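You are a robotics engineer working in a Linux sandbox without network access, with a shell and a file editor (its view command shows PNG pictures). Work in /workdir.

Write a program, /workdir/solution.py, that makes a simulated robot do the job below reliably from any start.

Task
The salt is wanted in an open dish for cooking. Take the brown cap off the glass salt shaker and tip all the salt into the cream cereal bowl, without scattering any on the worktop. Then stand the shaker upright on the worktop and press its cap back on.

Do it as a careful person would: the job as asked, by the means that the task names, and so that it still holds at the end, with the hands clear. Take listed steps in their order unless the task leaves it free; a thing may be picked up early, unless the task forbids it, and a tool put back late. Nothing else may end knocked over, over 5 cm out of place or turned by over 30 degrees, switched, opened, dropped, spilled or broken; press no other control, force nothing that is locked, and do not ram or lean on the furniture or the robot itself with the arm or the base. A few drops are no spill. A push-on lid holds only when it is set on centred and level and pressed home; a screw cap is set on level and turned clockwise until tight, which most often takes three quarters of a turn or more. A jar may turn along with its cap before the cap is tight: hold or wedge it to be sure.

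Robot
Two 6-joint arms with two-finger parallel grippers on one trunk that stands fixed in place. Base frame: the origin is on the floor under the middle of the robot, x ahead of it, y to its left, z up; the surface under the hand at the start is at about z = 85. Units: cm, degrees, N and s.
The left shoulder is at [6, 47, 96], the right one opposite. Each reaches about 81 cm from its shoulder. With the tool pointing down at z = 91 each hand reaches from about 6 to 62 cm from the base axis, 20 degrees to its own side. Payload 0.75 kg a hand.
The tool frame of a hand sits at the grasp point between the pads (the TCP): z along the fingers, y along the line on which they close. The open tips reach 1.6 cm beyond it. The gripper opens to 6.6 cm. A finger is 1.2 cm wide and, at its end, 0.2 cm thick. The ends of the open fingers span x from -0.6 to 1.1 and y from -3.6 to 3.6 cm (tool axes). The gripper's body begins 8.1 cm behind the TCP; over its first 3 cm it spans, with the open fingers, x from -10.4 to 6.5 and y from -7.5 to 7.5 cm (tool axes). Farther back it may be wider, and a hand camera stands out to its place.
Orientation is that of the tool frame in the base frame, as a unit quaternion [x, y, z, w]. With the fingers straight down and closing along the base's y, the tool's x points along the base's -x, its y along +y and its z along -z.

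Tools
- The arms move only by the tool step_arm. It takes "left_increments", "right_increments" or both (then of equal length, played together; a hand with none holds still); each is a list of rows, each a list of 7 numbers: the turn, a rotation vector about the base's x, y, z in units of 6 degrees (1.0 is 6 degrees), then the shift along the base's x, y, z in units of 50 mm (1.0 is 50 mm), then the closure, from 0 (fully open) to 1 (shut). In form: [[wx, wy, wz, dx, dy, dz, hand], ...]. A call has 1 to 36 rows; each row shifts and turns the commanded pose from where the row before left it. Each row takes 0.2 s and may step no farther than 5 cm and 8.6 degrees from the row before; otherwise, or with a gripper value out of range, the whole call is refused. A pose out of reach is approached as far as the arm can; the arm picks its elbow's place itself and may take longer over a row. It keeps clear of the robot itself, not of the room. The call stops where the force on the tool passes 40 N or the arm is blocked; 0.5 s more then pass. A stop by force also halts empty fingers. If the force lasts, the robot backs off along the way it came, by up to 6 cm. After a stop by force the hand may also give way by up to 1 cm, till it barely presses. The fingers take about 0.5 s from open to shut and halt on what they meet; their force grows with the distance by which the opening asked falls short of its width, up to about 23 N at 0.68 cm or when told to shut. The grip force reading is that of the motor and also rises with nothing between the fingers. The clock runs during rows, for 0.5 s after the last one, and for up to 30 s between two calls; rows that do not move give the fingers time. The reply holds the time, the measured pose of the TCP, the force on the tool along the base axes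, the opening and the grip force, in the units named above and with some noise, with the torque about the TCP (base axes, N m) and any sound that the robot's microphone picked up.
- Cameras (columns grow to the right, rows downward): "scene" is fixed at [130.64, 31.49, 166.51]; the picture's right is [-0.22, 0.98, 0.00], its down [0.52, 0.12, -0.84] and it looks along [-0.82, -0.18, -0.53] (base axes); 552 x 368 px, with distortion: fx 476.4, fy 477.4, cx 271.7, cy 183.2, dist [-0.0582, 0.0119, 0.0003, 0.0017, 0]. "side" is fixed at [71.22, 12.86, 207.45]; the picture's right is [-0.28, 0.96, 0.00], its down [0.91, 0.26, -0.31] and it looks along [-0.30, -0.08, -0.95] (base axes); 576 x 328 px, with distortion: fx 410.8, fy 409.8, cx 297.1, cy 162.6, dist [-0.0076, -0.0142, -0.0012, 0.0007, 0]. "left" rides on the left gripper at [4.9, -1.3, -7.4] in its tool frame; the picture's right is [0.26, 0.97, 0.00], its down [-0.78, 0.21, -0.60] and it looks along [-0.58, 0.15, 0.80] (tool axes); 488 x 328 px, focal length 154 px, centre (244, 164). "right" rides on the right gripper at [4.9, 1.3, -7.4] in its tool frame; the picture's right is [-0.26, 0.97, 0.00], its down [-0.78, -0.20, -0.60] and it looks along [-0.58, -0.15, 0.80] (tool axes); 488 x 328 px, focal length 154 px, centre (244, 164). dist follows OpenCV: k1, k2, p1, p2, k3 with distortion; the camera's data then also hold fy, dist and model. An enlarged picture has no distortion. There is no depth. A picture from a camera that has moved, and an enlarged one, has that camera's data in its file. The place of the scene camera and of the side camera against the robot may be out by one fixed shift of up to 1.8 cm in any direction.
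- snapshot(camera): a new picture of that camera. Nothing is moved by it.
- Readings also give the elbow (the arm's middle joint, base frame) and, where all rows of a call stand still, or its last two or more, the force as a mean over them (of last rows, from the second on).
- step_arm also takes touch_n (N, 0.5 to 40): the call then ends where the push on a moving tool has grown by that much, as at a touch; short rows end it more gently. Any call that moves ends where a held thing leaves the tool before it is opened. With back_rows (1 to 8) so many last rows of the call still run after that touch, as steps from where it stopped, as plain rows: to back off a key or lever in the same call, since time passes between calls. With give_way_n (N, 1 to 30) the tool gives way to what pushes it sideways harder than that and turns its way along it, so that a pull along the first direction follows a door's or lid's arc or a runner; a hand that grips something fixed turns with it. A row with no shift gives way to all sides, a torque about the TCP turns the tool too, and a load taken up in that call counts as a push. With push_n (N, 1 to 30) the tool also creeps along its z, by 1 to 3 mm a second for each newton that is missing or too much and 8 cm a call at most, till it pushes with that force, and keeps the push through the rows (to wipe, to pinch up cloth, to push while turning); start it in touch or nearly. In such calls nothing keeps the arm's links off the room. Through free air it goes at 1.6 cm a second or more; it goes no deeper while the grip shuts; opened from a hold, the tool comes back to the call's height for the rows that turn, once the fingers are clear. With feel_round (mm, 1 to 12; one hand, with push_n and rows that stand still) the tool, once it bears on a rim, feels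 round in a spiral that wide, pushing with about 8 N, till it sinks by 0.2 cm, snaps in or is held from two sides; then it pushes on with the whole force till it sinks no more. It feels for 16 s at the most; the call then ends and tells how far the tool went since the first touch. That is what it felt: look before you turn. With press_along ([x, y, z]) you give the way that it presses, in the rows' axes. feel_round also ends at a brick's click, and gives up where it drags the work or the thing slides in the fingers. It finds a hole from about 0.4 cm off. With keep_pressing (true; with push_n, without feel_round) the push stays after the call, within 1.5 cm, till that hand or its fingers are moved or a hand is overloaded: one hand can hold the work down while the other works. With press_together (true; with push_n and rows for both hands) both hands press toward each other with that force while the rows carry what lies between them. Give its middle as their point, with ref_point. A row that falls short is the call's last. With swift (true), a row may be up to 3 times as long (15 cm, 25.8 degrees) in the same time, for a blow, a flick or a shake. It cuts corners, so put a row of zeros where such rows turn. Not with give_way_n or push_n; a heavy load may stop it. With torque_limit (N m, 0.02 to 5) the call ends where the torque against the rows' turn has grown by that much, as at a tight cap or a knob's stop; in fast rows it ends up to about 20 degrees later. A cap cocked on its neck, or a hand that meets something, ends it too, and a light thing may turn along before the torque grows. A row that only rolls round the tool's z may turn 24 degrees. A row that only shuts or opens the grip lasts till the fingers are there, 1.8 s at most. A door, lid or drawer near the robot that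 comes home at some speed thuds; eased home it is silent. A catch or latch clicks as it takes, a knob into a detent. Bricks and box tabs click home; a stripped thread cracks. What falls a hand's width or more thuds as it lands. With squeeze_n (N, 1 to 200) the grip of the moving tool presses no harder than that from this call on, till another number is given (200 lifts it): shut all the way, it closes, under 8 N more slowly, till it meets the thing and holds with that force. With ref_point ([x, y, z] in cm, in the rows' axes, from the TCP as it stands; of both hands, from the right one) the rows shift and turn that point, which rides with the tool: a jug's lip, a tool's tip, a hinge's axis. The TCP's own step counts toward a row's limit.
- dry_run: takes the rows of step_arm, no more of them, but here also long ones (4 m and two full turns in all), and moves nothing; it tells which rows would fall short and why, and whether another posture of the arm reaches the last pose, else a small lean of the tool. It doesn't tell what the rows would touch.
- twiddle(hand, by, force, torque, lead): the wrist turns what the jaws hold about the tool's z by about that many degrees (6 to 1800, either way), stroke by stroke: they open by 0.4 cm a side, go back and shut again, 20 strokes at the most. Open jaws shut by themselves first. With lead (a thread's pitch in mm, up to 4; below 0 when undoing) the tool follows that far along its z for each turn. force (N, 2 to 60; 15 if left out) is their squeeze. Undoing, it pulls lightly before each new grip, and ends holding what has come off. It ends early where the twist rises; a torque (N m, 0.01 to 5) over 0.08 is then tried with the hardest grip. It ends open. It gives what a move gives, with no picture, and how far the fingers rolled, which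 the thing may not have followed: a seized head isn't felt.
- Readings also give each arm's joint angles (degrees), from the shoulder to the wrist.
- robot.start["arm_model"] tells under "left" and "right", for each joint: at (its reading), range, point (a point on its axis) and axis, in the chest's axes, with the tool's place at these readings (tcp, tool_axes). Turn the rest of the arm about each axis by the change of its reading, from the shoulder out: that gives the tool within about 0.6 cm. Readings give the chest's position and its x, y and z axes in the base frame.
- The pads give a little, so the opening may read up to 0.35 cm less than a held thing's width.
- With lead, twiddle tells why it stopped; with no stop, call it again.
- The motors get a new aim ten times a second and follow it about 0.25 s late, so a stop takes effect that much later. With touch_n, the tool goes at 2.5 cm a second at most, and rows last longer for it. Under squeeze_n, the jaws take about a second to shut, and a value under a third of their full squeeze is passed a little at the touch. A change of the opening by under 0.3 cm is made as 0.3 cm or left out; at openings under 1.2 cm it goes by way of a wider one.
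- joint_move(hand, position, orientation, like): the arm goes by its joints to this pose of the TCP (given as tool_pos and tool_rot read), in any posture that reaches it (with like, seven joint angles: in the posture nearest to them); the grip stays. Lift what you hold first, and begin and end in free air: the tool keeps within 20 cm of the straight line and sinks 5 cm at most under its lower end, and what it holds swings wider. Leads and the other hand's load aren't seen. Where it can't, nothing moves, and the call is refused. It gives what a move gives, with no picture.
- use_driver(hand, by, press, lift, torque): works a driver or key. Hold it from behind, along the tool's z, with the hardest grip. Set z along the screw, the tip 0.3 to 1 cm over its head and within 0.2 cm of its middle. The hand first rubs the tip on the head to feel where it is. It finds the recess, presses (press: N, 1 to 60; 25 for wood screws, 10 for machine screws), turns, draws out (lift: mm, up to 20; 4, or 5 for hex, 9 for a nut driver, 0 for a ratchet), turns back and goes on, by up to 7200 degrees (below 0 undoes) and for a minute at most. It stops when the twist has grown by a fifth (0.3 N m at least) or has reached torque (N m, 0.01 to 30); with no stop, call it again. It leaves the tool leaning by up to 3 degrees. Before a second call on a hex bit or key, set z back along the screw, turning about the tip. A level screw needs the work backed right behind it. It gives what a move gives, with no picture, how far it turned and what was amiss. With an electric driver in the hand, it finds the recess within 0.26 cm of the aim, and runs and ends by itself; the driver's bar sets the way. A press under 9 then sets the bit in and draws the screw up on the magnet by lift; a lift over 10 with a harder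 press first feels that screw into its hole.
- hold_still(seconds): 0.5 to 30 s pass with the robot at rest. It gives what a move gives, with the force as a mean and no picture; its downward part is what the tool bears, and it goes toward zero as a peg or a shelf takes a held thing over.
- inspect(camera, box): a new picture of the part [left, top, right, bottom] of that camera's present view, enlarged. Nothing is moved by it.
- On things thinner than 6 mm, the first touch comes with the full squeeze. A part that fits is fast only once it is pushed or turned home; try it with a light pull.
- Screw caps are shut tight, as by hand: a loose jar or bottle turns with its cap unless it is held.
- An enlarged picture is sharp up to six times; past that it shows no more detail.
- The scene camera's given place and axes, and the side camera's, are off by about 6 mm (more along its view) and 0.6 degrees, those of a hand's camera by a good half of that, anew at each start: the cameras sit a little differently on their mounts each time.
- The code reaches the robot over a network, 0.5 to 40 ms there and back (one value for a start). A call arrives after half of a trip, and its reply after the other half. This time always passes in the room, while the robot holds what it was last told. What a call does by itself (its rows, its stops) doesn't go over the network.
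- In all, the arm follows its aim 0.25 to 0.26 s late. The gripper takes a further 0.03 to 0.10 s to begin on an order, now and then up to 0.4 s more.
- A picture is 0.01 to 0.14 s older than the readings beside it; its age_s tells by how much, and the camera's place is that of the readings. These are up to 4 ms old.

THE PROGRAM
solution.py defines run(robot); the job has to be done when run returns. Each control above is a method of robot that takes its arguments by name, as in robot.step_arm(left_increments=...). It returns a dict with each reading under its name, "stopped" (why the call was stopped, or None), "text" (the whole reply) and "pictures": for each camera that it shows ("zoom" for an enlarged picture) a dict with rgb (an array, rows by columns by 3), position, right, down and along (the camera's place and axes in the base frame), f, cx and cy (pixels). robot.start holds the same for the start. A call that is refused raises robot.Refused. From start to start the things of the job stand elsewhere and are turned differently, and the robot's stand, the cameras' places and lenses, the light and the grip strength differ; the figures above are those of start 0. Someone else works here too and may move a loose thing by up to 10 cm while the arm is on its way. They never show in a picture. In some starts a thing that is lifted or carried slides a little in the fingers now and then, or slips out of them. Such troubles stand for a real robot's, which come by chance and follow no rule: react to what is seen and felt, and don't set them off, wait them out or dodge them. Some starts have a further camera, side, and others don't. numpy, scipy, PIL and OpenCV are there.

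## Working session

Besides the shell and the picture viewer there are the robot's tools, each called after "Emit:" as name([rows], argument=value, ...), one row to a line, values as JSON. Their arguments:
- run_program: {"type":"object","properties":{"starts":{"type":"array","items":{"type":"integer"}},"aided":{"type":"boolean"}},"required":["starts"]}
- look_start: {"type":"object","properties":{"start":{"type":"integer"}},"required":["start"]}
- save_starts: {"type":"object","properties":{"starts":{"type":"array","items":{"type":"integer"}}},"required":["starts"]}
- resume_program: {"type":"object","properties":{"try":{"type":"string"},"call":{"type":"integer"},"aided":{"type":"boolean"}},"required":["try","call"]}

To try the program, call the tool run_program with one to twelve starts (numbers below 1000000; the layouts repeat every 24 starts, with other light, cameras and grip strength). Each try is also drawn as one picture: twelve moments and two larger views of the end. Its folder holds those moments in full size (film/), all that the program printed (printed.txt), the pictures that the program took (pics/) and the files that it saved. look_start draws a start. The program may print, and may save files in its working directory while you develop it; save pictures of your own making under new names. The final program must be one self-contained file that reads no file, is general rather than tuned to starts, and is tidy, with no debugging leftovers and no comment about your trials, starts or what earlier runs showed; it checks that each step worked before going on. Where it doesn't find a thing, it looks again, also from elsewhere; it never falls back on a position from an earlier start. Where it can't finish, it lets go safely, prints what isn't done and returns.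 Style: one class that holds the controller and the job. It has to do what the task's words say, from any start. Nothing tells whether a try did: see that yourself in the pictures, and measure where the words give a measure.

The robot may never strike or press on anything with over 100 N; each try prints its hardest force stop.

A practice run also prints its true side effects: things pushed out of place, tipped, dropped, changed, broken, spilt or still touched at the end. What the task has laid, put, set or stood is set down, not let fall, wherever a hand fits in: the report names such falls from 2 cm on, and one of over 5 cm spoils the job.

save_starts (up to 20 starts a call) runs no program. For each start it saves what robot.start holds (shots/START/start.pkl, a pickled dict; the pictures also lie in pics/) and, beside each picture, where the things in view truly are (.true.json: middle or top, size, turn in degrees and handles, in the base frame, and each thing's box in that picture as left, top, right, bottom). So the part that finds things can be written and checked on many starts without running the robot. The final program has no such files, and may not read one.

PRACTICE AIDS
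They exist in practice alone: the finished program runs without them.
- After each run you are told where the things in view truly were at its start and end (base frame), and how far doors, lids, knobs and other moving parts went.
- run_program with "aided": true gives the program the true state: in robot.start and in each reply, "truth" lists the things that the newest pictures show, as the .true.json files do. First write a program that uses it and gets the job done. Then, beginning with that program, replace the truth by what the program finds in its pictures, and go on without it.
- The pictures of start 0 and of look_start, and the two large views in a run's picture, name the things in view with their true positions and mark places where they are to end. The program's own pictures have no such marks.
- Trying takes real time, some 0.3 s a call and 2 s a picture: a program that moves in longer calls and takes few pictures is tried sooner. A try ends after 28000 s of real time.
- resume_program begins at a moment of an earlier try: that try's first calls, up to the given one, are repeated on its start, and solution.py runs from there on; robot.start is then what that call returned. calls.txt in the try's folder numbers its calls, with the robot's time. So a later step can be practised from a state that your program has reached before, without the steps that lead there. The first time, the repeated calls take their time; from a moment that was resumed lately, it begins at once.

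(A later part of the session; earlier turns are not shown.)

```bash
cd /workdir; sed -n 520,640p dev/body.py; cat dev/wrap.py; cat dev/e11.py; cat dev/short.sh dev/ctx.sh
```

```text
        """The held cap's opening and axis in the tool frame, and where they are to be over the mouth."""
        cap, own_axis = self.held['left']
        side = unit(np.cross(axis, heading(self.yaw['left'])))
        return (cap - CAP_H / 2 * own_axis, own_axis, centre + (MOUTH_Z + above) * axis + beside * side,
                turn_matrix(tilt * np.cross(axis, side)) @ axis)

    def hover_pose(self, centre, axis, tilt, above):
        opening, own_axis, goal, cap_axis = self.cap_aim(centre, axis, tilt, 0.3 * np.sign(tilt), above)
        usual = align(UP, axis) @ attitude(self.yaw['left'], CAP_GRIP[1])
        axes = align(axis, cap_axis) @ align(usual @ own_axis, axis) @ usual
        return goal - axes @ opening, axes

    def set_cap_on(self):
        """Hook the tilted cap over the mouth and right it while drawing it along, which centres both."""
        hand = 'left'
        self.check_held(hand)
        centre, axis = self.sight_shaker(hand)
        axis = unit(axis + self.plumb[hand])
        sides = sorted((1, -1), key=lambda s: -self.slack(hand, *self.hover_pose(centre, axis, s * HOOK[0][0], 0), -1))
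        side = sides[self.hooks_missed // 2 % 2]
        for tilt, above, doubt in ((0, 3.2, (0.9, 0.9, 2)), (side * HOOK[0][0], 1.7, (0.5, 0.5, 1.5))):
            self.go(hand, *self.hover_pose(centre, axis, tilt, above), within=0.35)
            view = self.snapshot(hand)
            self.check_held(hand, view)
            centre, axis = self.track(hand, centre, axis, doubt, view, (0, -3))
        self.go(hand, *self.hover_pose(centre, axis, side * HOOK[0][0], 1.0), within=0.6)
        for tilt, beside, above in HOOK:
            self.wrist_move(hand, *self.cap_aim(centre, axis, side * tilt, side * beside, above), 0.7)
        cap, own_axis = self.held_pose(hand)
        depth = MOUTH_Z - (cap - CAP_H / 2 * own_axis - centre) @ axis
        self.note_shaker(hand, cap + (depth - MOUTH_Z - CAP_H / 2) * axis, axis)
        if depth < 0.45:
            self.hooks_missed += 1
            raise RuntimeError('the cap has caught on the rim')
        self.set_fingers(hand, CAP_GRIP[2])
        self.cap = 'loose'

    def press_cap_home(self):
        hand = 'left'
        centre = self.shaker + self.offset[hand]
        if length(self.pose(hand)[0] - centre) < 4:
            self.close_in(hand, CAP_GRIP, *self.track(hand, centre, self.plumb[hand], (0.5, 0.5, 2)), ())
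        else:
            self.take_hold(hand, CAP_GRIP)
        (start, axes), (centre, axis) = self.pose(hand), self.held_pose(hand)
        pushed = sunk = 0.0
        while not self.snapped and sunk < 0.9 and pushed - sunk < 6:
            self.follow(hand, [self.pose(hand), (start - (sunk + 0.5) * axis, axes)], 0.3)
            pushed, sunk = pushed + 0.5, (start - self.pose(hand)[0]) @ axis
        self.shift(hand, 0.7 * (pushed - sunk) * axis, 0.6)
        if not self.snapped:
            self.cap = 'off'
            raise RuntimeError('the cap has not snapped home')
        self.set_fingers(hand, 6.0)
        self.track(hand, centre, axis, (0.4, 0.4, 2))
        self.cap = 'home'

    def let_go(self, hand):
        """Put what the hand holds down on the worktop, and park the hand."""
        if self.holds(hand):
            place, axes = self.pose(hand)
            centre, axis = self.held_pose(hand)
            if length((centre - self.bowl)[:2]) < BOWL_R + 5 or angle(axis, UP) > 20:
                upright = align(axis, UP) @ axes
                high = on_top(place, 18)
                self.follow(hand, [(place, axes), (high, upright), (on_top(self.shaker + self.offset[hand], 18), upright)])
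            self.lower(hand, -UP, 16)
        if self.pose(hand)[0][2] < TOP + 25:
            self.withdraw(hand)
        self.park(hand)

    def recover(self):
        """Clear the hands, so that the step that went wrong can begin again."""
        if self.cap == 'off' and self.holds('left'):
            self.keep_cap_aside()
        else:
            self.let_go('left')
        self.let_go('right')

    def next_step(self):
        if self.cap == 'on':
            self.hold_shaker()
            self.take_cap_off()
        elif not self.emptied:
            if not self.holds('right'):
                self.take_hold('right', NECK_GRIP)
            self.pour()
        elif self.holds('right'):
            self.stand_shaker()
        elif self.cap == 'off':
            self.set_cap_on()
        else:
            self.press_cap_home()

    def attempt(self, action, *arguments):
        try:
            action(*arguments)
        except (RuntimeError, self.robot.Refused) as trouble:
            self.setbacks += 1
            print('Setback:', trouble)
            return False
        return True

    def run(self):
        clear = True
        while self.cap != 'home' and self.setbacks < 12:
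            clear = self.attempt(self.next_step if clear else self.recover)
        for hand in ('left', 'right'):
            for _ in range(2):
                if self.attempt(self.let_go, hand):
                    break
        if not self.emptied:
            print('Not done: the salt is not in the bowl.')
        if self.cap in ('off', 'loose'):
            print('Not done: the cap is not pressed back on the shaker.')


def run(robot):
    SaltJob(robot).run()


# ---- development wrapper ----
import sys as _sys, traceback as _tb, pickle as _pk
np.set_printoptions(precision=2, suppress=True, linewidth=220, legacy='1.25')
_G = dict(job=None, n=0, truth=None, fits=[], depth=0, moves=[])
def _p(*a):
    j = _G['job']; print('%6.1f' % (j.reading['time_s'] if j else 0), ' ' * _G['depth'], *a, file=_G['log'], flush=True)
def _true():
    T = _G['truth'] or []
    return ' '.join('%s%s/%d' % (t['name'][:4], t['centre'], t['tilt']) for t in T if t['name'] in ('salt shaker', 'cereal bowl') or (t['name'] == 'lid' and abs(max(t['size']) - 3.7) < .15 and min(t['size']) > 3))
class _R:
    def __init__(s, r): s.r = r; s.start = r.start; s.Refused = r.Refused
    def __getattr__(s, n):
        def f(**k):
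            r = getattr(s.r, n)(**k); _G['n'] += 1
            if r.get('truth'): _G['truth'] = r['truth']
            if n in ('step_arm', 'hold_still'):
                h = 'left' if 'left_increments' in k else 'right'
                _G['moves'].append((k, {a: b for a, b in r.items() if a not in ('pictures', 'truth')}))
                extra = [l for l in r['text'].split('\n') if l.startswith(('heard', 'stop')) or 'short' in l or 'reach' in l]
                _p('  #%d %s %s n=%d' % (_G['n'], n[:4], h[0], len(k.get(h + '_increments', []))), np.array(r[h + '_tool_pos']), 'q', np.round(np.delete(r[h + '_joint angles'], 2)), 'F', np.round(r[h + '_ft_force']), 'w', r[h + '_gripper_width'], *extra)
            return r
        return f
_fit, _scan = fit, scan
def fit(picture, shape, centre, axis, doubt):
    c, a, q = _fit(picture, shape, centre, axis, doubt); i = len(_G['fits'])
    _p('  #%d FIT%d' % (_G['n'], i), shape.__name__, c, np.degrees(a[:2]).round(1), 'd', c - centre, 'q %.2f' % q, '|', _true())
    _G['fits'].append(dict(pic=picture, shape=shape.__name__, centre=centre, axis=axis, doubt=doubt, out=(c, a, q), truth=_G['truth'], t=_G['job'].reading['time_s']))
    return Match(c, a, q)
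def scan(picture, shape, grid, *a, **k):
    r = _scan(picture, shape, grid, *a, **k); _p('  #%d SCAN' % _G['n'], shape.__name__, *['%.2f %s' % (x[0], x[1][:2].round(1)) for x in r], '|', _true()); return r
def _trace(name):
    f = getattr(SaltJob, name)
    def g(self, *a, **k):
        _p('>', name, *[x for x in a if not isinstance(x, dict) and not callable(x) and np.size(x) < 5]); _G['depth'] += 1
        try:
            r = f(self, *a, **k)
            if r is not None: _p('=', name, r)
            return r
        except Exception as e:
            _p('!', name, repr(e)); raise
        finally: _G['depth'] -= 1
    setattr(SaltJob, name, g)
for _n in TRACED:
    if hasattr(SaltJob, _n): _trace(_n)
def run(robot):
    _G['log'] = open('log.txt', 'w'); job = _G['job'] = SaltJob(_R(robot))
    try: job.run()
    except Exception: _p(_tb.format_exc()); print('EXC', _tb.format_exc().strip().split('\n')[-1])
    _G['moves'].insert(0, ({}, {a: b for a, b in robot.start.items() if a not in ('pictures', 'truth')}))
    _pk.dump(_G['fits'], open('fits.pkl', 'wb')); _pk.dump(_G['moves'], open('moves.pkl', 'wb'))
def _bowl(self, tag):
    for cam in self.fixed:
        view = self.snapshot(cam); c = self.bowl + self.offset.get(cam, 0)
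        p = self.close_up(cam, view, [c, c - BOWL_H * UP], 8)
        _G.setdefault('bowls', []).append(dict(tag=tag, cam=cam, pic=p, rim=c))
    _pk.dump(_G['bowls'], open('bowls.pkl', 'wb'))
_pour, _sco = SaltJob.pour, SaltJob.set_cap_on
def pour_(self): _bowl(self, 'before'); _pour(self)
def sco_(self): _bowl(self, 'after'); _sco(self)
SaltJob.pour, SaltJob.set_cap_on = pour_, sco_
#!/bin/bash
sed -E 's/cere\[[^]]*\]\/[0-9]+ //; s/ turn .*//; s/ q \[[^]]*\]//; s/  +/ /g' $1
#!/bin/bash
# ctx.sh run before after : context of the first failures
n=$(grep -n ' ! ' runs/$1/log.txt | sed -n "${4:-1}p" | cut -d: -f1); dev/short.sh runs/$1/log.txt | sed -n "$((n-$2)),$((n+$3))p" | cut -c1-175
```

Emit:
run_program(starts=[2,13,20,22,3,7,15,16,24,25,26,27])

```text
start 2: the program ran to its end; ended at 186 s after 208 calls; force stops 0; side effects: none; picture: runs/028_start2/film.png
truly, at the start (base frame, cm): salt shaker middle [46.0, 15.9, 90.2], turned -16.0 degrees; cereal bowl middle [40.7, -16.2, 88.4], turned -29.0 degrees; middle worktop top [60.0, -1.0, 85.0], turned -90.0 degrees; lid middle [46.0, 15.9, 96.0], turned -16.0 degrees; dish rack middle [61.8, -49.9, 97.4], turned -90.0 degrees; drip tray middle [61.1, -53.5, 88.4], turned -90.0 degrees; right plus key middle [39.0, 45.6, 85.7], slid to -0.0 (shut 0.0, open 0.2)
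truly, at the end (base frame, cm): salt shaker middle [43.6, 12.6, 90.2], turned -14.0 degrees; cereal bowl middle [40.7, -16.2, 88.4], turned -29.0 degrees; middle worktop top [60.0, -1.0, 85.0], turned -90.0 degrees; right plus key middle [39.0, 45.6, 85.7], slid to -0.0 (shut 0.0, open 0.2); right minus key middle [39.0, 49.8, 85.7], slid to -0.0 (shut 0.0, open 0.2); right ring button middle [39.0, 54.0, 85.7], slid to -0.0 (shut 0.0, open 0.2); lid middle [43.6, 12.6, 96.0], turned -2.0 degrees
truly, parts that move: right plus key slides from 0 (shut) to 2 (open) mm: -0 at the start, -0 to -0 on the way, -0 at the end; right minus key slides from 0 (shut) to 2 (open) mm: -0 at the start, -0 to -0 on the way, -0 at the end; right ring button slides from 0 (shut) to 2 (open) mm: -0 at the start, -0 to -0 on the way, -0 at the end; grill control flap turns from 0 (shut) to 42 (open) degrees: -0 at the start, -0 to -0 on the way, -0 at the end; cutlery drawer slides from 0 (shut) to 400 (open) mm: 0 at the start, 0 to 0 on the way, 0 at the end

start 13: the program ran to its end; ended at 248 s after 267 calls; force stops 0; side effects: none; picture: runs/028_start13/film.png
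truly, at the start (base frame, cm): salt shaker middle [54.1, 4.1, 90.2], turned -37.0 degrees; cereal bowl middle [45.5, -12.5, 88.4], turned -21.0 degrees; middle worktop top [60.0, -1.0, 85.0], turned -90.0 degrees; lid middle [54.1, 4.1, 96.0], turned -37.0 degrees
truly, at the end (base frame, cm): salt shaker middle [46.0, 9.7, 90.2], turned -34.0 degrees; cereal bowl middle [45.5, -12.5, 88.4], turned -21.0 degrees; middle worktop top [60.0, -1.0, 85.0], turned -90.0 degrees; right plus key middle [39.0, 45.6, 85.7], slid to -0.0 (shut 0.0, open 0.2); right minus key middle [39.0, 49.8, 85.7], slid to -0.0 (shut 0.0, open 0.2); right ring button middle [39.0, 54.0, 85.7], slid to -0.0 (shut 0.0, open 0.2); lid middle [46.0, 9.7, 96.0], turned -17.0 degrees
truly, parts that move: right plus key slides from 0 (shut) to 2 (open) mm: -0 at the start, -0 to -0 on the way, -0 at the end; right minus key slides from 0 (shut) to 2 (open) mm: -0 at the start, -0 to -0 on the way, -0 at the end; right ring button slides from 0 (shut) to 2 (open) mm: -0 at the start, -0 to -0 on the way, -0 at the end; cutlery drawer slides from 0 (shut) to 400 (open) mm: 0 at the start, 0 to 0 on the way, 0 at the end; grill control flap turns from 0 (shut) to 42 (open) degrees: -0 at the start, -0 to -0 on the way, -0 at the end
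Setback: the left camera does not show the shaker

start 20: the program ran to its end; ended at 138 s after 150 calls; force stops 0; side effects: none; picture: runs/028_start20/film.png
truly, at the start (base frame, cm): salt shaker middle [45.3, -2.2, 90.2], turned -99.0 degrees; cereal bowl middle [41.2, -30.9, 88.4], turned -173.0 degrees; middle worktop top [65.0, -16.0, 85.0], turned -90.0 degrees; lid middle [45.3, -2.2, 96.0], turned -99.0 degrees; right ring button middle [44.0, 39.0, 85.7], slid to -0.0 (shut 0.0, open 0.2); right minus key middle [44.0, 34.8, 85.7], slid to -0.0 (shut 0.0, open 0.2); left plus key middle [44.0, 62.6, 85.7], slid to -0.0 (shut 0.0, open 0.2); right plus key middle [44.0, 30.6, 85.7], slid to -0.0 (shut 0.0, open 0.2); left minus key middle [44.0, 66.8, 85.7], slid to -0.0 (shut 0.0, open 0.2); left ring button middle [44.0, 71.0, 85.7], slid to -0.0 (shut 0.0, open 0.2)
truly, at the end (base frame, cm): salt shaker middle [46.5, -2.3, 90.2], turned -104.0 degrees; cereal bowl middle [41.2, -30.9, 88.4], turned -173.0 degrees; middle worktop top [65.0, -16.0, 85.0], turned -90.0 degrees; right ring button middle [44.0, 39.0, 85.7], slid to -0.0 (shut 0.0, open 0.2); right minus key middle [44.0, 34.8, 85.7], slid to -0.0 (shut 0.0, open 0.2); right plus key middle [44.0, 30.6, 85.7], slid to -0.0 (shut 0.0, open 0.2); lid middle [46.5, -2.3, 96.0], turned -72.0 degrees; left plus key middle [44.0, 62.6, 85.7], slid to -0.0 (shut 0.0, open 0.2); left minus key middle [44.0, 66.8, 85.7], slid to -0.0 (shut 0.0, open 0.2); left ring button middle [44.0, 71.0, 85.7], slid to -0.0 (shut 0.0, open 0.2)
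truly, parts that move: right ring button slides from 0 (shut) to 2 (open) mm: -0 at the start, -0 to -0 on the way, -0 at the end; right minus key slides from 0 (shut) to 2 (open) mm: -0 at the start, -0 to -0 on the way, -0 at the end; left plus key slides from 0 (shut) to 2 (open) mm: -0 at the start, -0 to -0 on the way, -0 at the end; right plus key slides from 0 (shut) to 2 (open) mm: -0 at the start, -0 to -0 on the way, -0 at the end; left minus key slides from 0 (shut) to 2 (open) mm: -0 at the start, -0 to -0 on the way, -0 at the end; left ring button slides from 0 (shut) to 2 (open) mm: -0 at the start, -0 to -0 on the way, -0 at the end; grill control flap turns from 0 (shut) to 42 (open) degrees: -0 at the start, -0 to -0 on the way, -0 at the end; cutlery drawer slides from 0 (shut) to 400 (open) mm: 0 at the start, 0 to 0 on the way, 0 at the end

start 22: the program ran to its end; ended at 190 s after 208 calls; force stops 0; side effects: none; picture: runs/028_start22/film.png
truly, at the start (base frame, cm): salt shaker middle [64.6, 9.1, 90.2], turned -91.0 degrees; cereal bowl middle [54.3, -6.3, 88.4], turned -141.0 degrees; middle worktop top [60.0, -1.0, 85.0], turned -90.0 degrees; lid middle [64.6, 9.1, 96.0], turned -91.0 degrees; right plus key middle [39.0, 45.6, 85.7], slid to -0.0 (shut 0.0, open 0.2)
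truly, at the end (base frame, cm): salt shaker middle [47.1, 11.5, 90.2], turned -106.0 degrees; cereal bowl middle [54.3, -6.3, 88.4], turned -141.0 degrees; middle worktop top [60.0, -1.0, 85.0], turned -90.0 degrees; right plus key middle [39.0, 45.6, 85.7], slid to -0.0 (shut 0.0, open 0.2); right minus key middle [39.0, 49.8, 85.7], slid to -0.0 (shut 0.0, open 0.2); right ring button middle [39.0, 54.0, 85.7], slid to -0.0 (shut 0.0, open 0.2); lid middle [47.1, 11.5, 96.0], turned -92.0 degrees
truly, parts that move: right plus key slides from 0 (shut) to 2 (open) mm: -0 at the start, -0 to -0 on the way, -0 at the end; right minus key slides from 0 (shut) to 2 (open) mm: -0 at the start, -0 to -0 on the way, -0 at the end; right ring button slides from 0 (shut) to 2 (open) mm: -0 at the start, -0 to -0 on the way, -0 at the end; cutlery drawer slides from 0 (shut) to 400 (open) mm: 0 at the start, 0 to 0 on the way, 0 at the end; grill control flap turns from 0 (shut) to 42 (open) degrees: -0 at the start, -0 to -0 on the way, -0 at the end

start 3: the program ran to its end; ended at 142 s after 157 calls; force stops 0; side effects: none; picture: runs/028_start3/film.png
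truly, at the start (base frame, cm): salt shaker middle [46.9, 12.8, 90.2], turned 76.0 degrees; cereal bowl middle [39.0, -9.1, 88.4], turned 107.0 degrees; middle worktop top [60.0, -1.0, 85.0], turned -90.0 degrees; lid middle [46.9, 12.8, 96.0], turned 76.0 degrees
truly, at the end (base frame, cm): salt shaker middle [48.3, 12.4, 90.2], turned 77.0 degrees; cereal bowl middle [39.0, -9.1, 88.4], turned 107.0 degrees; middle worktop top [60.0, -1.0, 85.0], turned -90.0 degrees; right plus key middle [39.0, 45.6, 85.7], slid to -0.0 (shut 0.0, open 0.2); lid middle [48.3, 12.4, 96.0], turned 93.0 degrees
truly, parts that move: right plus key slides from 0 (shut) to 2 (open) mm: -0 at the start, -0 to -0 on the way, -0 at the end; right minus key slides from 0 (shut) to 2 (open) mm: -0 at the start, -0 to -0 on the way, -0 at the end; right ring button slides from 0 (shut) to 2 (open) mm: -0 at the start, -0 to -0 on the way, -0 at the end; cutlery drawer slides from 0 (shut) to 400 (open) mm: 0 at the start, 0 to 0 on the way, 0 at the end; grill control flap turns from 0 (shut) to 42 (open) degrees: -0 at the start, -0 to -0 on the way, -0 at the end

start 7: the program ran to its end; ended at 177 s after 199 calls; force stops 0; side effects: none; picture: runs/028_start7/film.png
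truly, at the start (base frame, cm): salt shaker middle [52.0, -6.1, 90.2], turned 115.0 degrees; cereal bowl middle [37.9, -10.0, 88.4], turned -95.0 degrees; middle worktop top [60.0, -11.0, 85.0], turned -90.0 degrees; lid middle [52.0, -6.1, 96.0], turned 115.0 degrees; right ring button middle [39.0, 44.0, 85.7], slid to -0.0 (shut 0.0, open 0.2); right minus key middle [39.0, 39.8, 85.7], slid to -0.0 (shut 0.0, open 0.2); right plus key middle [39.0, 35.6, 85.7], slid to -0.0 (shut 0.0, open 0.2); left plus key middle [39.0, 67.6, 85.7], slid to -0.0 (shut 0.0, open 0.2); left minus key middle [39.0, 71.8, 85.7], slid to -0.0 (shut 0.0, open 0.2); left ring button middle [39.0, 76.0, 85.7], slid to -0.0 (shut 0.0, open 0.2); lid middle [40.1, 88.4, 106.8], turned -18.0 degrees
truly, at the end (base frame, cm): salt shaker middle [39.2, 10.9, 90.2], turned 120.0 degrees; cereal bowl middle [37.9, -10.0, 88.4], turned -95.0 degrees; middle worktop top [60.0, -11.0, 85.0], turned -90.0 degrees; right minus key middle [39.0, 39.8, 85.7], slid to -0.0 (shut 0.0, open 0.2); lid middle [39.2, 10.9, 96.0], turned 137.0 degrees; left plus key middle [39.0, 67.6, 85.7], slid to -0.0 (shut 0.0, open 0.2); left minus key middle [39.0, 71.8, 85.7], slid to -0.0 (shut 0.0, open 0.2)
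truly, parts that move: right ring button slides from 0 (shut) to 2 (open) mm: -0 at the start, -0 to -0 on the way, -0 at the end; right minus key slides from 0 (shut) to 2 (open) mm: -0 at the start, -0 to -0 on the way, -0 at the end; right plus key slides from 0 (shut) to 2 (open) mm: -0 at the start, -0 to -0 on the way, -0 at the end; left plus key slides from 0 (shut) to 2 (open) mm: -0 at the start, -0 to -0 on the way, -0 at the end; left minus key slides from 0 (shut) to 2 (open) mm: -0 at the start, -0 to -0 on the way, -0 at the end; left ring button slides from 0 (shut) to 2 (open) mm: -0 at the start, -0 to -0 on the way, -0 at the end; cutlery drawer slides from 0 (shut) to 400 (open) mm: 0 at the start, 0 to 0 on the way, 0 at the end; grill control flap turns from 0 (shut) to 42 (open) degrees: -0 at the start, -0 to -0 on the way, -0 at the end

start 15: the program ran to its end; ended at 135 s after 151 calls; force stops 0; side effects: none; picture: runs/028_start15/film.png
truly, at the start (base frame, cm): salt shaker middle [44.0, -1.3, 90.2], turned 150.0 degrees; cereal bowl middle [64.1, -26.4, 88.4], turned -48.0 degrees; middle worktop top [60.0, -11.0, 85.0], turned -90.0 degrees; lid middle [44.0, -1.3, 96.0], turned 150.0 degrees; right ring button middle [39.0, 44.0, 85.7], slid to -0.0 (shut 0.0, open 0.2); right minus key middle [39.0, 39.8, 85.7], slid to -0.0 (shut 0.0, open 0.2); right plus key middle [39.0, 35.6, 85.7], slid to -0.0 (shut 0.0, open 0.2); left plus key middle [39.0, 67.6, 85.7], slid to -0.0 (shut 0.0, open 0.2); left minus key middle [39.0, 71.8, 85.7], slid to -0.0 (shut 0.0, open 0.2); left ring button middle [39.0, 76.0, 85.7], slid to -0.0 (shut 0.0, open 0.2)
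truly, at the end (base frame, cm): salt shaker middle [45.1, -1.2, 90.2], turned 154.0 degrees; cereal bowl middle [64.1, -26.4, 88.4], turned -48.0 degrees; middle worktop top [60.0, -11.0, 85.0], turned -90.0 degrees; right ring button middle [39.0, 44.0, 85.7], slid to -0.0 (shut 0.0, open 0.2); right minus key middle [39.0, 39.8, 85.7], slid to -0.0 (shut 0.0, open 0.2); right plus key middle [39.0, 35.6, 85.7], slid to -0.0 (shut 0.0, open 0.2); lid middle [45.1, -1.2, 96.0], turned -179.0 degrees; left plus key middle [39.0, 67.6, 85.7], slid to -0.0 (shut 0.0, open 0.2); left minus key middle [39.0, 71.8, 85.7], slid to -0.0 (shut 0.0, open 0.2)
truly, parts that move: right ring button slides from 0 (shut) to 2 (open) mm: -0 at the start, -0 to -0 on the way, -0 at the end; right minus key slides from 0 (shut) to 2 (open) mm: -0 at the start, -0 to -0 on the way, -0 at the end; right plus key slides from 0 (shut) to 2 (open) mm: -0 at the start, -0 to -0 on the way, -0 at the end; left plus key slides from 0 (shut) to 2 (open) mm: -0 at the start, -0 to -0 on the way, -0 at the end; left minus key slides from 0 (shut) to 2 (open) mm: -0 at the start, -0 to -0 on the way, -0 at the end; left ring button slides from 0 (shut) to 2 (open) mm: -0 at the start, -0 to -0 on the way, -0 at the end; cutlery drawer slides from 0 (shut) to 400 (open) mm: 0 at the start, 0 to 0 on the way, 0 at the end; grill control flap turns from 0 (shut) to 42 (open) degrees: -0 at the start, -0 to -0 on the way, -0 at the end

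start 16: the program ran to its end; ended at 147 s after 153 calls; force stops 0; side effects: none; picture: runs/028_start16/film.png
truly, at the start (base frame, cm): salt shaker middle [49.3, 10.8, 90.2], turned -102.0 degrees; cereal bowl middle [56.2, -13.5, 88.4], turned 28.0 degrees; middle worktop top [60.0, -1.0, 85.0], turned -90.0 degrees; lid middle [49.3, 10.8, 96.0], turned -102.0 degrees
truly, at the end (base frame, cm): salt shaker middle [50.4, 10.7, 90.2], turned -100.0 degrees; cereal bowl middle [56.2, -13.5, 88.4], turned 28.0 degrees; middle worktop top [60.0, -1.0, 85.0], turned -90.0 degrees; right plus key middle [39.0, 45.6, 85.7], slid to -0.0 (shut 0.0, open 0.2); right minus key middle [39.0, 49.8, 85.7], slid to -0.0 (shut 0.0, open 0.2); right ring button middle [39.0, 54.0, 85.7], slid to -0.0 (shut 0.0, open 0.2)
truly, parts that move: right plus key slides from 0 (shut) to 2 (open) mm: -0 at the start, -0 to -0 on the way, -0 at the end; right minus key slides from 0 (shut) to 2 (open) mm: -0 at the start, -0 to -0 on the way, -0 at the end; right ring button slides from 0 (shut) to 2 (open) mm: -0 at the start, -0 to -0 on the way, -0 at the end; cutlery drawer slides from 0 (shut) to 400 (open) mm: 0 at the start, 0 to 0 on the way, 0 at the end; grill control flap turns from 0 (shut) to 42 (open) degrees: -0 at the start, -0 to -0 on the way, -0 at the end

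start 24: the program ran to its end; ended at 174 s after 206 calls; force stops 0; side effects: none; picture: runs/028_start24/film.png
truly, at the start (base frame, cm): salt shaker middle [50.5, -4.8, 90.2], turned 1.0 degrees; cereal bowl middle [42.5, -18.7, 88.4], turned -103.0 degrees; middle worktop top [60.0, -11.0, 85.0], turned -90.0 degrees; right ring button middle [39.0, 44.0, 85.7], slid to -0.0 (shut 0.0, open 0.2); right minus key middle [39.0, 39.8, 85.7], slid to -0.0 (shut 0.0, open 0.2); lid middle [50.5, -4.8, 96.0], turned 1.0 degrees; right plus key middle [39.0, 35.6, 85.7], slid to -0.0 (shut 0.0, open 0.2); left plus key middle [39.0, 67.6, 85.7], slid to -0.0 (shut 0.0, open 0.2); left minus key middle [39.0, 71.8, 85.7], slid to -0.0 (shut 0.0, open 0.2); lid middle [39.5, 88.4, 106.8], turned -18.0 degrees; left ring button middle [39.0, 76.0, 85.7], slid to -0.0 (shut 0.0, open 0.2)
truly, at the end (base frame, cm): salt shaker middle [43.5, 3.4, 90.2], turned 12.0 degrees; cereal bowl middle [42.5, -18.7, 88.4], turned -103.0 degrees; middle worktop top [60.0, -11.0, 85.0], turned -90.0 degrees; right ring button middle [39.0, 44.0, 85.7], slid to -0.0 (shut 0.0, open 0.2); right minus key middle [39.0, 39.8, 85.7], slid to -0.0 (shut 0.0, open 0.2); right plus key middle [39.0, 35.6, 85.7], slid to -0.0 (shut 0.0, open 0.2); left plus key middle [39.0, 67.6, 85.7], slid to -0.0 (shut 0.0, open 0.2); lid middle [43.5, 3.4, 96.0], turned 23.0 degrees; left minus key middle [39.0, 71.8, 85.7], slid to -0.0 (shut 0.0, open 0.2)
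truly, parts that move: right ring button slides from 0 (shut) to 2 (open) mm: -0 at the start, -0 to -0 on the way, -0 at the end; right minus key slides from 0 (shut) to 2 (open) mm: -0 at the start, -0 to -0 on the way, -0 at the end; right plus key slides from 0 (shut) to 2 (open) mm: -0 at the start, -0 to -0 on the way, -0 at the end; left plus key slides from 0 (shut) to 2 (open) mm: -0 at the start, -0 to -0 on the way, -0 at the end; left minus key slides from 0 (shut) to 2 (open) mm: -0 at the start, -0 to -0 on the way, -0 at the end; left ring button slides from 0 (shut) to 2 (open) mm: -0 at the start, -0 to -0 on the way, -0 at the end; cutlery drawer slides from 0 (shut) to 400 (open) mm: 0 at the start, 0 to 0 on the way, 0 at the end; grill control flap turns from 0 (shut) to 42 (open) degrees: -0 at the start, -0 to -0 on the way, -0 at the end

start 25: the program ran to its end; ended at 186 s after 202 calls; force stops 0; side effects: none; picture: runs/028_start25/film.png
truly, at the start (base frame, cm): salt shaker middle [52.0, 10.7, 90.2], turned -95.0 degrees; cereal bowl middle [47.5, -2.1, 88.4], turned -81.0 degrees; middle worktop top [60.0, 9.0, 85.0], turned -90.0 degrees; lid middle [52.0, 10.7, 96.0], turned -95.0 degrees; dish rack middle [61.8, -39.9, 97.4], turned -90.0 degrees; drip tray middle [61.1, -43.5, 88.4], turned -90.0 degrees
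truly, at the end (base frame, cm): salt shaker middle [43.9, 15.0, 90.2], turned -94.0 degrees; cereal bowl middle [47.5, -2.1, 88.4], turned -81.0 degrees; middle worktop top [60.0, 9.0, 85.0], turned -90.0 degrees; right ring button middle [39.0, 64.0, 85.7], slid to -0.0 (shut 0.0, open 0.2); lid middle [43.9, 15.0, 96.0], turned -76.0 degrees
truly, parts that move: right plus key slides from 0 (shut) to 2 (open) mm: -0 at the start, -0 to -0 on the way, -0 at the end; right minus key slides from 0 (shut) to 2 (open) mm: -0 at the start, -0 to -0 on the way, -0 at the end; right ring button slides from 0 (shut) to 2 (open) mm: -0 at the start, -0 to -0 on the way, -0 at the end; cutlery drawer slides from 0 (shut) to 400 (open) mm: 0 at the start, 0 to 0 on the way, 0 at the end

start 26: the program ran to its end; ended at 189 s after 220 calls; force stops 0; side effects: none; picture: runs/028_start26/film.png
truly, at the start (base frame, cm): salt shaker middle [46.0, 15.9, 90.2], turned -16.0 degrees; cereal bowl middle [40.7, -16.2, 88.4], turned -29.0 degrees; middle worktop top [60.0, -1.0, 85.0], turned -90.0 degrees; lid middle [46.0, 15.9, 96.0], turned -16.0 degrees
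truly, at the end (base frame, cm): salt shaker middle [43.9, 12.9, 90.2], turned -17.0 degrees; cereal bowl middle [40.7, -16.2, 88.4], turned -29.0 degrees; middle worktop top [60.0, -1.0, 85.0], turned -90.0 degrees; right plus key middle [39.0, 45.6, 85.7], slid to -0.0 (shut 0.0, open 0.2); right minus key middle [39.0, 49.8, 85.7], slid to -0.0 (shut 0.0, open 0.2); lid middle [43.9, 12.9, 96.0], turned -1.0 degrees
truly, parts that move: right plus key slides from 0 (shut) to 2 (open) mm: -0 at the start, -0 to -0 on the way, -0 at the end; right minus key slides from 0 (shut) to 2 (open) mm: -0 at the start, -0 to -0 on the way, -0 at the end; grill control flap turns from 0 (shut) to 42 (open) degrees: -0 at the start, -0 to -0 on the way, -0 at the end; right ring button slides from 0 (shut) to 2 (open) mm: -0 at the start, -0 to -0 on the way, -0 at the end; cutlery drawer slides from 0 (shut) to 400 (open) mm: 0 at the start, 0 to 0 on the way, 0 at the end

start 27: the program ran to its end; ended at 143 s after 160 calls; force stops 0; side effects: none; picture: runs/028_start27/film.png
truly, at the start (base frame, cm): salt shaker middle [46.9, 12.8, 90.2], turned 76.0 degrees; cereal bowl middle [39.0, -9.1, 88.4], turned 107.0 degrees; middle worktop top [60.0, -1.0, 85.0], turned -90.0 degrees; lid middle [46.9, 12.8, 96.0], turned 76.0 degrees; dish rack middle [61.8, -49.9, 97.4], turned -90.0 degrees; drip tray middle [61.1, -53.5, 88.4], turned -90.0 degrees; right plus key middle [39.0, 45.6, 85.7], slid to -0.0 (shut 0.0, open 0.2)
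truly, at the end (base frame, cm): salt shaker middle [48.1, 12.4, 90.2], turned 77.0 degrees; cereal bowl middle [39.0, -9.1, 88.4], turned 107.0 degrees; middle worktop top [60.0, -1.0, 85.0], turned -90.0 degrees; right plus key middle [39.0, 45.6, 85.7], slid to -0.0 (shut 0.0, open 0.2); right minus key middle [39.0, 49.8, 85.7], slid to -0.0 (shut 0.0, open 0.2); right ring button middle [39.0, 54.0, 85.7], slid to -0.0 (shut 0.0, open 0.2); lid middle [48.1, 12.4, 96.0], turned 93.0 degrees
truly, parts that move: right plus key slides from 0 (shut) to 2 (open) mm: -0 at the start, -0 to -0 on the way, -0 at the end; right minus key slides from 0 (shut) to 2 (open) mm: -0 at the start, -0 to -0 on the way, -0 at the end; right ring button slides from 0 (shut) to 2 (open) mm: -0 at the start, -0 to -0 on the way, -0 at the end; cutlery drawer slides from 0 (shut) to 400 (open) mm: 0 at the start, 0 to 0 on the way, 0 at the end; grill control flap turns from 0 (shut) to 42 (open) degrees: -0 at the start, -0 to -0 on the way, -0 at the end
```

View /workdir/runs/028_start16/film.png

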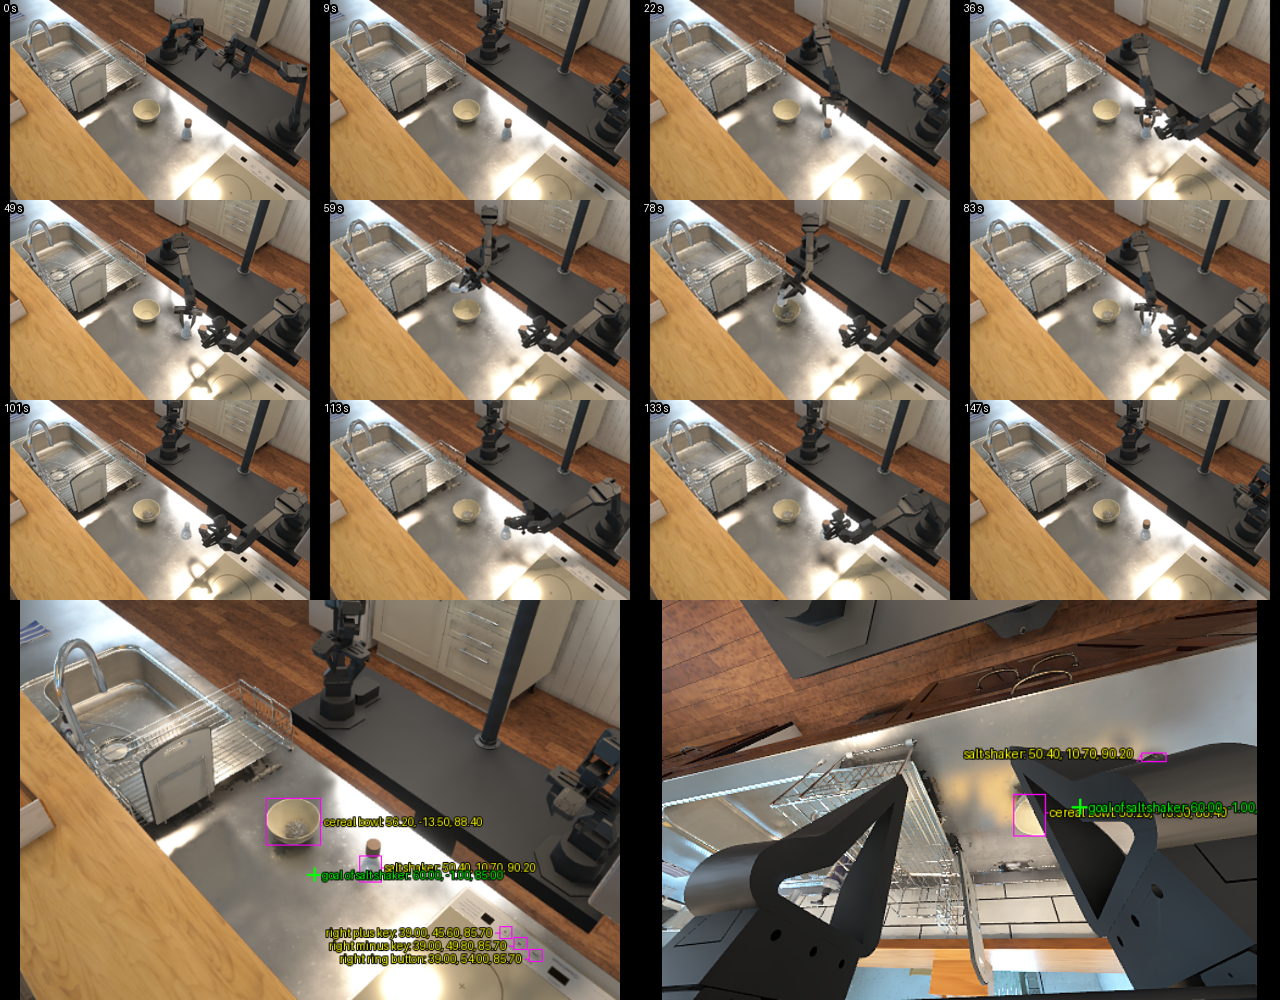

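```bash
cd /workdir; dev/ctx.sh 028_start13 40 40; for r in runs/028_*; do echo $r $(grep -c 'heard: snap' $r/log.txt) $(grep -c 'heard: pop' $r/log.txt) $(grep -c ' ! ' $r/log.txt); done
```

```text
 63.9 #76 FIT37 capped_shape [44.82 9.63 96.05] [ 0.2 -0.2] d [-0.18 0.03 0.05] q 0.58 | 
 63.9 #77 SCAN rim_shape 0.73 [ 43.6 -11.9] 0.37 [24. 19.2] 0.32 [ 47.5 -16.8] | 
 63.9 #77 SCAN capped_shape 0.73 [43.5 10.5] 0.33 [ 28.5 -18.3] 0.31 [ 32.4 -40.2] | 
 63.9 #78 FIT38 capped_shape [43.56 10.57 95.66] [-0.2 1.2] d [ 0.06 0.07 -0.34] q 0.74 | 
 63.9 = sight_shaker (array([46.48, 9.19, 95.86]), array([0. , 0.06, 1. ]))
 63.9 > close_in right (7.5, 12.0, 6.6) [46.48 9.19 95.86] [0. 0.06 1. ]
 63.9 #79 step r n=5 [ 37.66 6.4 104.46] F [-2. -4. -6.] w 6.59
 67.3 #80 step r n=9 [41.47 6.15 95.11] F [2. 5. 6.] w 6.59
 69.7 #81 step r n=1 [41.48 6.63 95.2 ] F [ -6. -17. 3.] w 6.59
 70.5 #83 FIT39 capped_shape [46.69 9.61 96.59] [-0.5 3.3] d [0.21 0.42 0.73] q 0.60 | 
 70.5 #84 step r n=3 [44.21 7.86 93.85] F [ -9. -18. 4.] w 6.59
 72.0 #85 step r n=1 [43.95 8.19 93.74] F [ -8. -19. 4.] w 6.59
 72.7 #87 FIT40 capped_shape [46.35 9.58 96.57] [-2. 2.9] d [-0.34 -0.03 -0.03] q 0.62 | 
 72.7 #88 step r n=2 [46.05 9.08 92.87] F [-11. -19. 4.] w 6.59
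 73.8 #89 step r n=1 [46.04 9.21 93.02] F [ -9. -20. 4.] w 6.59
 74.5 #91 FIT41 capped_shape [46.21 9.55 96.49] [-2.2 2.8] d [-0.14 -0.03 -0.08] q 0.63 | 
 74.5 #92 step r n=5 [46.06 9.35 93.1 ] F [ -8. -19. 5.] w 3.35
 76.5 > take_cap_off
 76.5 > sight_shaker left
 76.5 #93 step l n=30 [ 45.67 15.37 102.33] F [-18. 8. -3.] w 6.03
 83.0 #94 step l n=1 [ 46.15 15.12 103.7 ] F [ 1. 0. -7.] w 6.03
 83.7 #96 FIT42 capped_shape [44.14 7.26 95.31] [-4. -6.3] d [ 0.84 -0.61 0.82] q 0.26 | 
 83.7 #97 FIT43 capped_shape [44.16 7.5 95.4 ] [-4. -7.5] d [ 0.87 -0.37 0.92] q 0.29 | 
 83.7 #97 FIT44 capped_shape [44.03 6.92 94.89] [ -0.3 -13.6] d [-1.39 -0.56 0.84] q 0.30 | 
 83.7 #97 FIT45 capped_shape [44.32 7.86 95.68] [ -4.2 -10.2] d [-0.76 0.43 -0.02] q 0.26 | 
 83.7 #97 FIT46 capped_shape [44.32 7.82 95.65] [-3.7 -8.8] d [ 0.63 0.18 -0.99] q 0.23 | 
 83.7 #97 FIT47 capped_shape [41.28 8.15 96.6 ] [ 6.6 -12.8] d [-0.79 0.17 0.29] q 0.28 | 
 83.7 #97 FIT48 capped_shape [40.73 7.92 94.65] [ -1.4 -15.3] d [-0.44 -0.34 -0.27] q 0.26 | 
 83.7 #97 FIT49 capped_shape [40.34 7.01 93.94] [ -1.2 -14.1] d [-1.17 -1.29 0.67] q 0.32 | 
 83.7 #97 FIT50 capped_shape [44.87 9.77 93.3 ] [-3.2 -1.6] d [1.98 1.68 0.96] q 0.45 | 
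 83.7 #97 FIT51 capped_shape [44.89 9.8 93.32] [-3.4 -1.8] d [0.38 2.04 0.67] q 0.45 | 
 83.7 #98 FIT52 capped_shape [44.93 9.87 93.33] [-4.3 -3.8] d [0.04 0.08 0. ] q 0.46 | 
 83.7 #98 SCAN capped_shape 0.43 [44.7 8.7] 0.27 [38.1 2.4] 0.21 [47.7 0.6] | 
 83.7 #98 SCAN capped_shape 0.38 [45. 10.5] 0.25 [39.6 5.7] 0.22 [48. 1.2] | 
 83.7 #98 SCAN capped_shape 0.31 [45.3 12.9] 0.25 [41.1 9.3] 0.19 [48. 6.9] | 
 83.7 #99 FIT53 capped_shape [45. 10.04 93.52] [-1.9 -0.4] d [0.3 1.37 1.03] q 0.49 | 
 83.7 #100 FIT54 capped_shape [45.02 10.19 93.67] [1.8 0.2] d [ 0.03 -0.27 -0.81] q 0.49 | 
 83.7 #101 FIT55 capped_shape [45.08 10.4 93.91] [-0.3 3.1] d [-0.21 -2.47 -2.58] q 0.45 | 
 83.7 #102 FIT56 capped_shape [37.69 2.03 91.45] [ 2.2 -2.4] d [-0.4 -0.34 -1.03] q 0.27 | 
 83.7 #103 FIT57 capped_shape [40.33 9.46 97.59] [2.2 0.6] d [-0.76 0.19 1.11] q 0.25 | 
 83.7 ! sight_shaker RuntimeError('the left camera does not show the shaker')
 83.7 ! take_cap_off RuntimeError('the left camera does not show the shaker')
 83.7 > recover
 83.7 > let_go left
 83.7 > withdraw left
 83.7 #104 step l n=5 [ 46.22 15.13 104.02] F [ 4. -1. -5.] w 6.03
 87.1 #105 step l n=6 [ 49.22 23.54 106.23] F [-23. 2. -6.] w 6.03
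 88.9 > park left
 88.9 #106 step l n=31 [ 27.99 43.93 117.65] F [12. -3. 10.] w 6.03
 95.6 #107 step l n=1 [ 27.8 44.16 117.05] F [11. -2. 11.] w 6.03
 96.4 > let_go right
 96.4 > lower right [-0. -0. -1.] 16
 96.4 #108 step r n=2 [46.02 9.57 93.12] F [2. 5. 6.] w 3.32
 97.3 #109 step r n=2 [46.04 9.58 93.12] F [3. 2. 9.] w 3.32
 98.3 #110 step r n=2 [46.05 9.6 93.12] F [-4. -9. 13.] w 3.32
 99.2 #111 step r n=1 [46.06 9.53 93.11] F [-2. -1. -2.] w 3.3
 99.9 > withdraw right
 99.9 #112 step r n=5 [46.05 9.5 93.09] F [-1. -1. -2.] w 6.01
 101.7 #113 step r n=9 [ 38.07 5.99 105.16] F [ 9. 19. -3.] w 6.01
 104.0 > park right
 104.0 #114 step r n=28 [ 25.63 -26.02 120.03] F [ -0. 1. -10.] w 6.01
 110.2 #115 step r n=2 [ 24.72 -26.19 118.14] F [ 9. 11. 13.] w 6.01
 111.1 > hold_shaker
 111.1 > find_things
 111.1 > park left
 111.1 > park right
 111.1 #116 SCAN rim_shape 0.75 [ 45. -12.6] 0.41 [ 72.7 -44.8] 0.37 [ 58.3 -47.6] | 
 111.1 #116 SCAN capped_shape 0.63 [44.7 9.6] 0.39 [ 31.8 -48. ] 0.33 [ 31.5 -39.9] | 
 111.1 #117 FIT58 capped_shape [44.84 9.86 96.06] [0.3 0.1] d [0.14 0.26 0.06] q 0.54 | 
 111.1 #118 SCAN rim_shape 0.75 [ 44. -11.9] 0.31 [ 47.1 -16.8] 0.31 [56.6 37.8] | 
 111.1 #118 SCAN capped_shape 0.73 [43.5 10.8] 0.34 [ 28.2 -17.7] 0.33 [ 25.8 -21. ] | 
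 111.1 #119 FIT59 capped_shape [43.56 10.86 95.6 ] [-0.2 1.1] d [ 0.06 0.06 -0.4 ] q 0.76 | 
 111.1 > better_place 1.8
 111.1 > sight_shaker right
 111.1 #120 step r n=21 [ 39.17 4.85 102.2 ] F [ -6. -14. 0.] w 6.01
 117.6 #121 step r n=1 [ 39.71 5.41 103.92] F [ -8. -22. -5.] w 6.01
 118.3 #123 FIT60 capped_shape [46.32 9.44 95.86] [-1.2 2.7] d [ 0.09 -0.34 -0.62] q 0.61 | 
 118.3 #124 SCAN rim_shape 0.74 [ 45. -12.6] 0.39 [ 73. -44.8] 0.37 [ 58.7 -47.3] | 
 118.3 #124 SCAN capped_shape 0.64 [44.7 9.6] 0.38 [ 31.8 -48. ] 0.34 [38.7 6.3] | 
 118.3 #125 FIT61 capped_shape [44.84 9.85 96.09] [0.3 0. ] d [0.14 0.25 0.09] q 0.53 | 
 118.3 #126 SCAN rim_shape 0.73 [ 43.6 -11.9] 0.36 [28.9 17.8] 0.32 [24. 28.3] | 
runs/028_start13 1 1 2
runs/028_start15 1 1 0
runs/028_start16 1 1 0
runs/028_start2 1 1 0
runs/028_start20 1 1 0
runs/028_start22 1 1 0
runs/028_start24 1 1 0
runs/028_start25 1 1 0
runs/028_start26 1 1 0
runs/028_start27 1 1 0
runs/028_start3 1 1 0
runs/028_start7 1 1 0
```

```bash
cd /workdir; cat dev/fits.py; python3 dev/fits.py 028_start13:42,52,53,54; dev/short.sh runs/028_start13/log.txt | grep -n 'sight_shaker left' ; dev/short.sh runs/028_start13/log.txt | awk '/take_cap_off/{c++} c>=3' | head -40 | cut -c1-170
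```

```text
import sys,pickle; sys.path.insert(0,'dev')
import main; from main import *
def draw(f,out=None):
    c,a,q=out or f['out']; im=f['pic']['rgb'].copy(); _,px,_,_=outline(f['pic'],getattr(main,f['shape']),c,a)
    for u,v in px:
        if abs(u)<2000 and abs(v)<2000: cv2.circle(im,(int(u*16),int(v*16)),14,(0,255,0),-1,cv2.LINE_AA,4)
    return im,q
if __name__=='__main__':
    ims=[]
    for a in sys.argv[1:]:
        r,ids=a.split(':'); F=pickle.load(open(f'runs/{r}/fits.pkl','rb'))
        for i in eval('['+ids+']'):
            im,q=draw(F[i]); im=cv2.resize(im,(560,376),interpolation=cv2.INTER_CUBIC); cv2.putText(im,f'{r} {i} q{q:.2f}',(4,16),0,.55,(255,255,0),1); ims.append(im)
    while len(ims)%3: ims.append(0*ims[0])
    cv2.imwrite('dev/t.png',np.vstack([np.hstack(ims[i:i+3]) for i in range(0,len(ims),3)])[...,::-1])
20: 7.1 > sight_shaker left
123: 76.5 > sight_shaker left
199: 128.9 > sight_shaker left
282: 202.6 > sight_shaker left
 128.9 > take_cap_off
 128.9 > sight_shaker left
 128.9 #139 step l n=29 [ 44.88 16.01 102.39] F [-16. 7. -2.] w 6.03
 135.2 #140 step l n=1 [ 44.97 15.87 103.69] F [ 0. 0. -7.] w 6.03
 136.0 #142 FIT66 capped_shape [44.43 6.3 94.59] [ 0.7 -10. ] d [ 1.12 -1.79 0.11] q 0.28 | 
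 136.0 #143 FIT67 capped_shape [44.46 6.47 94.67] [ 1. -10.5] d [ 1.15 -1.62 0.19] q 0.30 | 
 136.0 #143 FIT68 capped_shape [44.91 9.98 93.45] [-3.8 -8.9] d [-0.56 1.98 -0.6 ] q 0.48 | 
 136.0 #143 FIT69 capped_shape [44.66 9.43 96.98] [ 4. -1.9] d [-0.47 1.53 1.28] q 0.27 | 
 136.0 #143 FIT70 capped_shape [44.65 9.56 97.07] [ 4. -3.4] d [0.92 1.64 0.43] q 0.24 | 
 136.0 #143 FIT71 capped_shape [41.46 8.65 97.63] [ 9. -3.5] d [-0.63 0.62 1.31] q 0.27 | 
 136.0 #143 FIT72 capped_shape [40.61 7.79 94.29] [ -6.3 -13.1] d [-0.55 -0.39 -0.63] q 0.22 | 
 136.0 #143 FIT73 capped_shape [40.88 8.49 92.73] [-8. -2.1] d [-0.6 0.21 -0.54] q 0.33 | 
 136.0 #143 FIT74 capped_shape [44.9 9.53 93.03] [-4.9 -1.4] d [2.02 1.27 0.69] q 0.46 | 
 136.0 #143 FIT75 capped_shape [44.9 9.92 93.4 ] [-3.5 -7.1] d [0.37 1.77 0.74] q 0.51 | 
 136.0 #144 FIT76 capped_shape [44.94 10.01 93.41] [-3.3 -7.2] d [0.04 0.09 0.01] q 0.54 | 
 136.0 = sight_shaker (array([44.94, 10.01, 93.41]), array([-0.06, -0.13, 0.99]))
 136.0 > close_in left (12.2, 25.0, 5.0) [44.94 10.01 93.41] [-0.06 -0.13 0.99]
 136.0 #145 step l n=5 [ 44.96 15.78 103.95] F [ 2. 0. -7.] w 5.04
 138.7 #146 step l n=4 [46.35 14.77 98.22] F [-20. 6. -2.] w 5.04
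 140.0 #148 FIT77 capped_shape [44.19 9.35 93.18] [ -4.3 -10.1] d [-0.75 -0.66 -0.23] q 0.69 | 
 140.0 #149 step l n=3 [45.05 11.91 95.54] F [ 4. -0. 6.] w 5.04
 141.3 #151 FIT78 capped_shape [44.13 9.14 93.69] [-3.7 -7. ] d [-0.06 -0.22 0.51] q 0.73 | 
 141.3 #152 step l n=2 [44.18 9.35 94.82] F [-8. 6. 2.] w 5.04
 142.4 #154 FIT79 capped_shape [44.21 9.01 93.98] [-4.6 -8.9] d [ 0.08 -0.12 0.29] q 0.71 | 
 142.4 #155 step l n=1 [44.17 9.2 94.78] F [ 3. -1. -8.] w 5.04
 143.3 #156 step l n=1 [44.32 9.09 95.13] F [-1. 0. -9.] w 5.04
 144.1 #158 FIT80 capped_shape [44.28 9.07 94.02] [-4.3 -8.3] d [0.07 0.06 0.04] q 0.73 | 
 144.1 #159 step l n=1 [44.39 9.26 95.44] F [ 20. -12. -4.] w 5.04
 144.9 #160 step l n=1 [44.24 9.36 95.23] F [15. -4. 1.] w 5.04
 145.7 #162 FIT81 capped_shape [44.28 9.08 94. ] [-4.5 -8.8] d [ 0. 0.01 -0.02] q 0.71 | 
 145.7 #163 step l n=5 [44.21 9.34 95.22] F [12. -6. 0.] w 3.5
 147.6 #164 step l n=11 [ 44.05 8.45 100.77] F [-1. 0. -9.] w 3.5 heard: pop
 150.3 #166 FIT82 cap_shape [44.15 8.24 99.62] [-3.5 -6.4] d [0.03 0.04 0.07] q 0.58 | 
 150.3 > keep_cap_aside
 150.3 #167 step l n=6 [ 47.96 19.44 101.05] F [-20. 4. -2.] w 3.5
 152.2 #169 FIT83 open_shape [46.36 9.78 96.43] [-1.8 2.9] d [ 0.03 -0.02 -0.07] q 0.74 | 
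 152.2 > pour
 152.2 #174 step r n=7 [ 46.38 9.53 100.85] F [ -0. -1. -10.] w 3.37
 154.4 #175 step r n=2 [ 45.97 9.75 102.2 ] F [ 6. 13. -8.] w 3.37
 155.3 #177 FIT84 open_shape [ 46.16 10.02 105.78] [-1.9 3.4] d [-0. 0.03 0.07] q 0.65 | 
```

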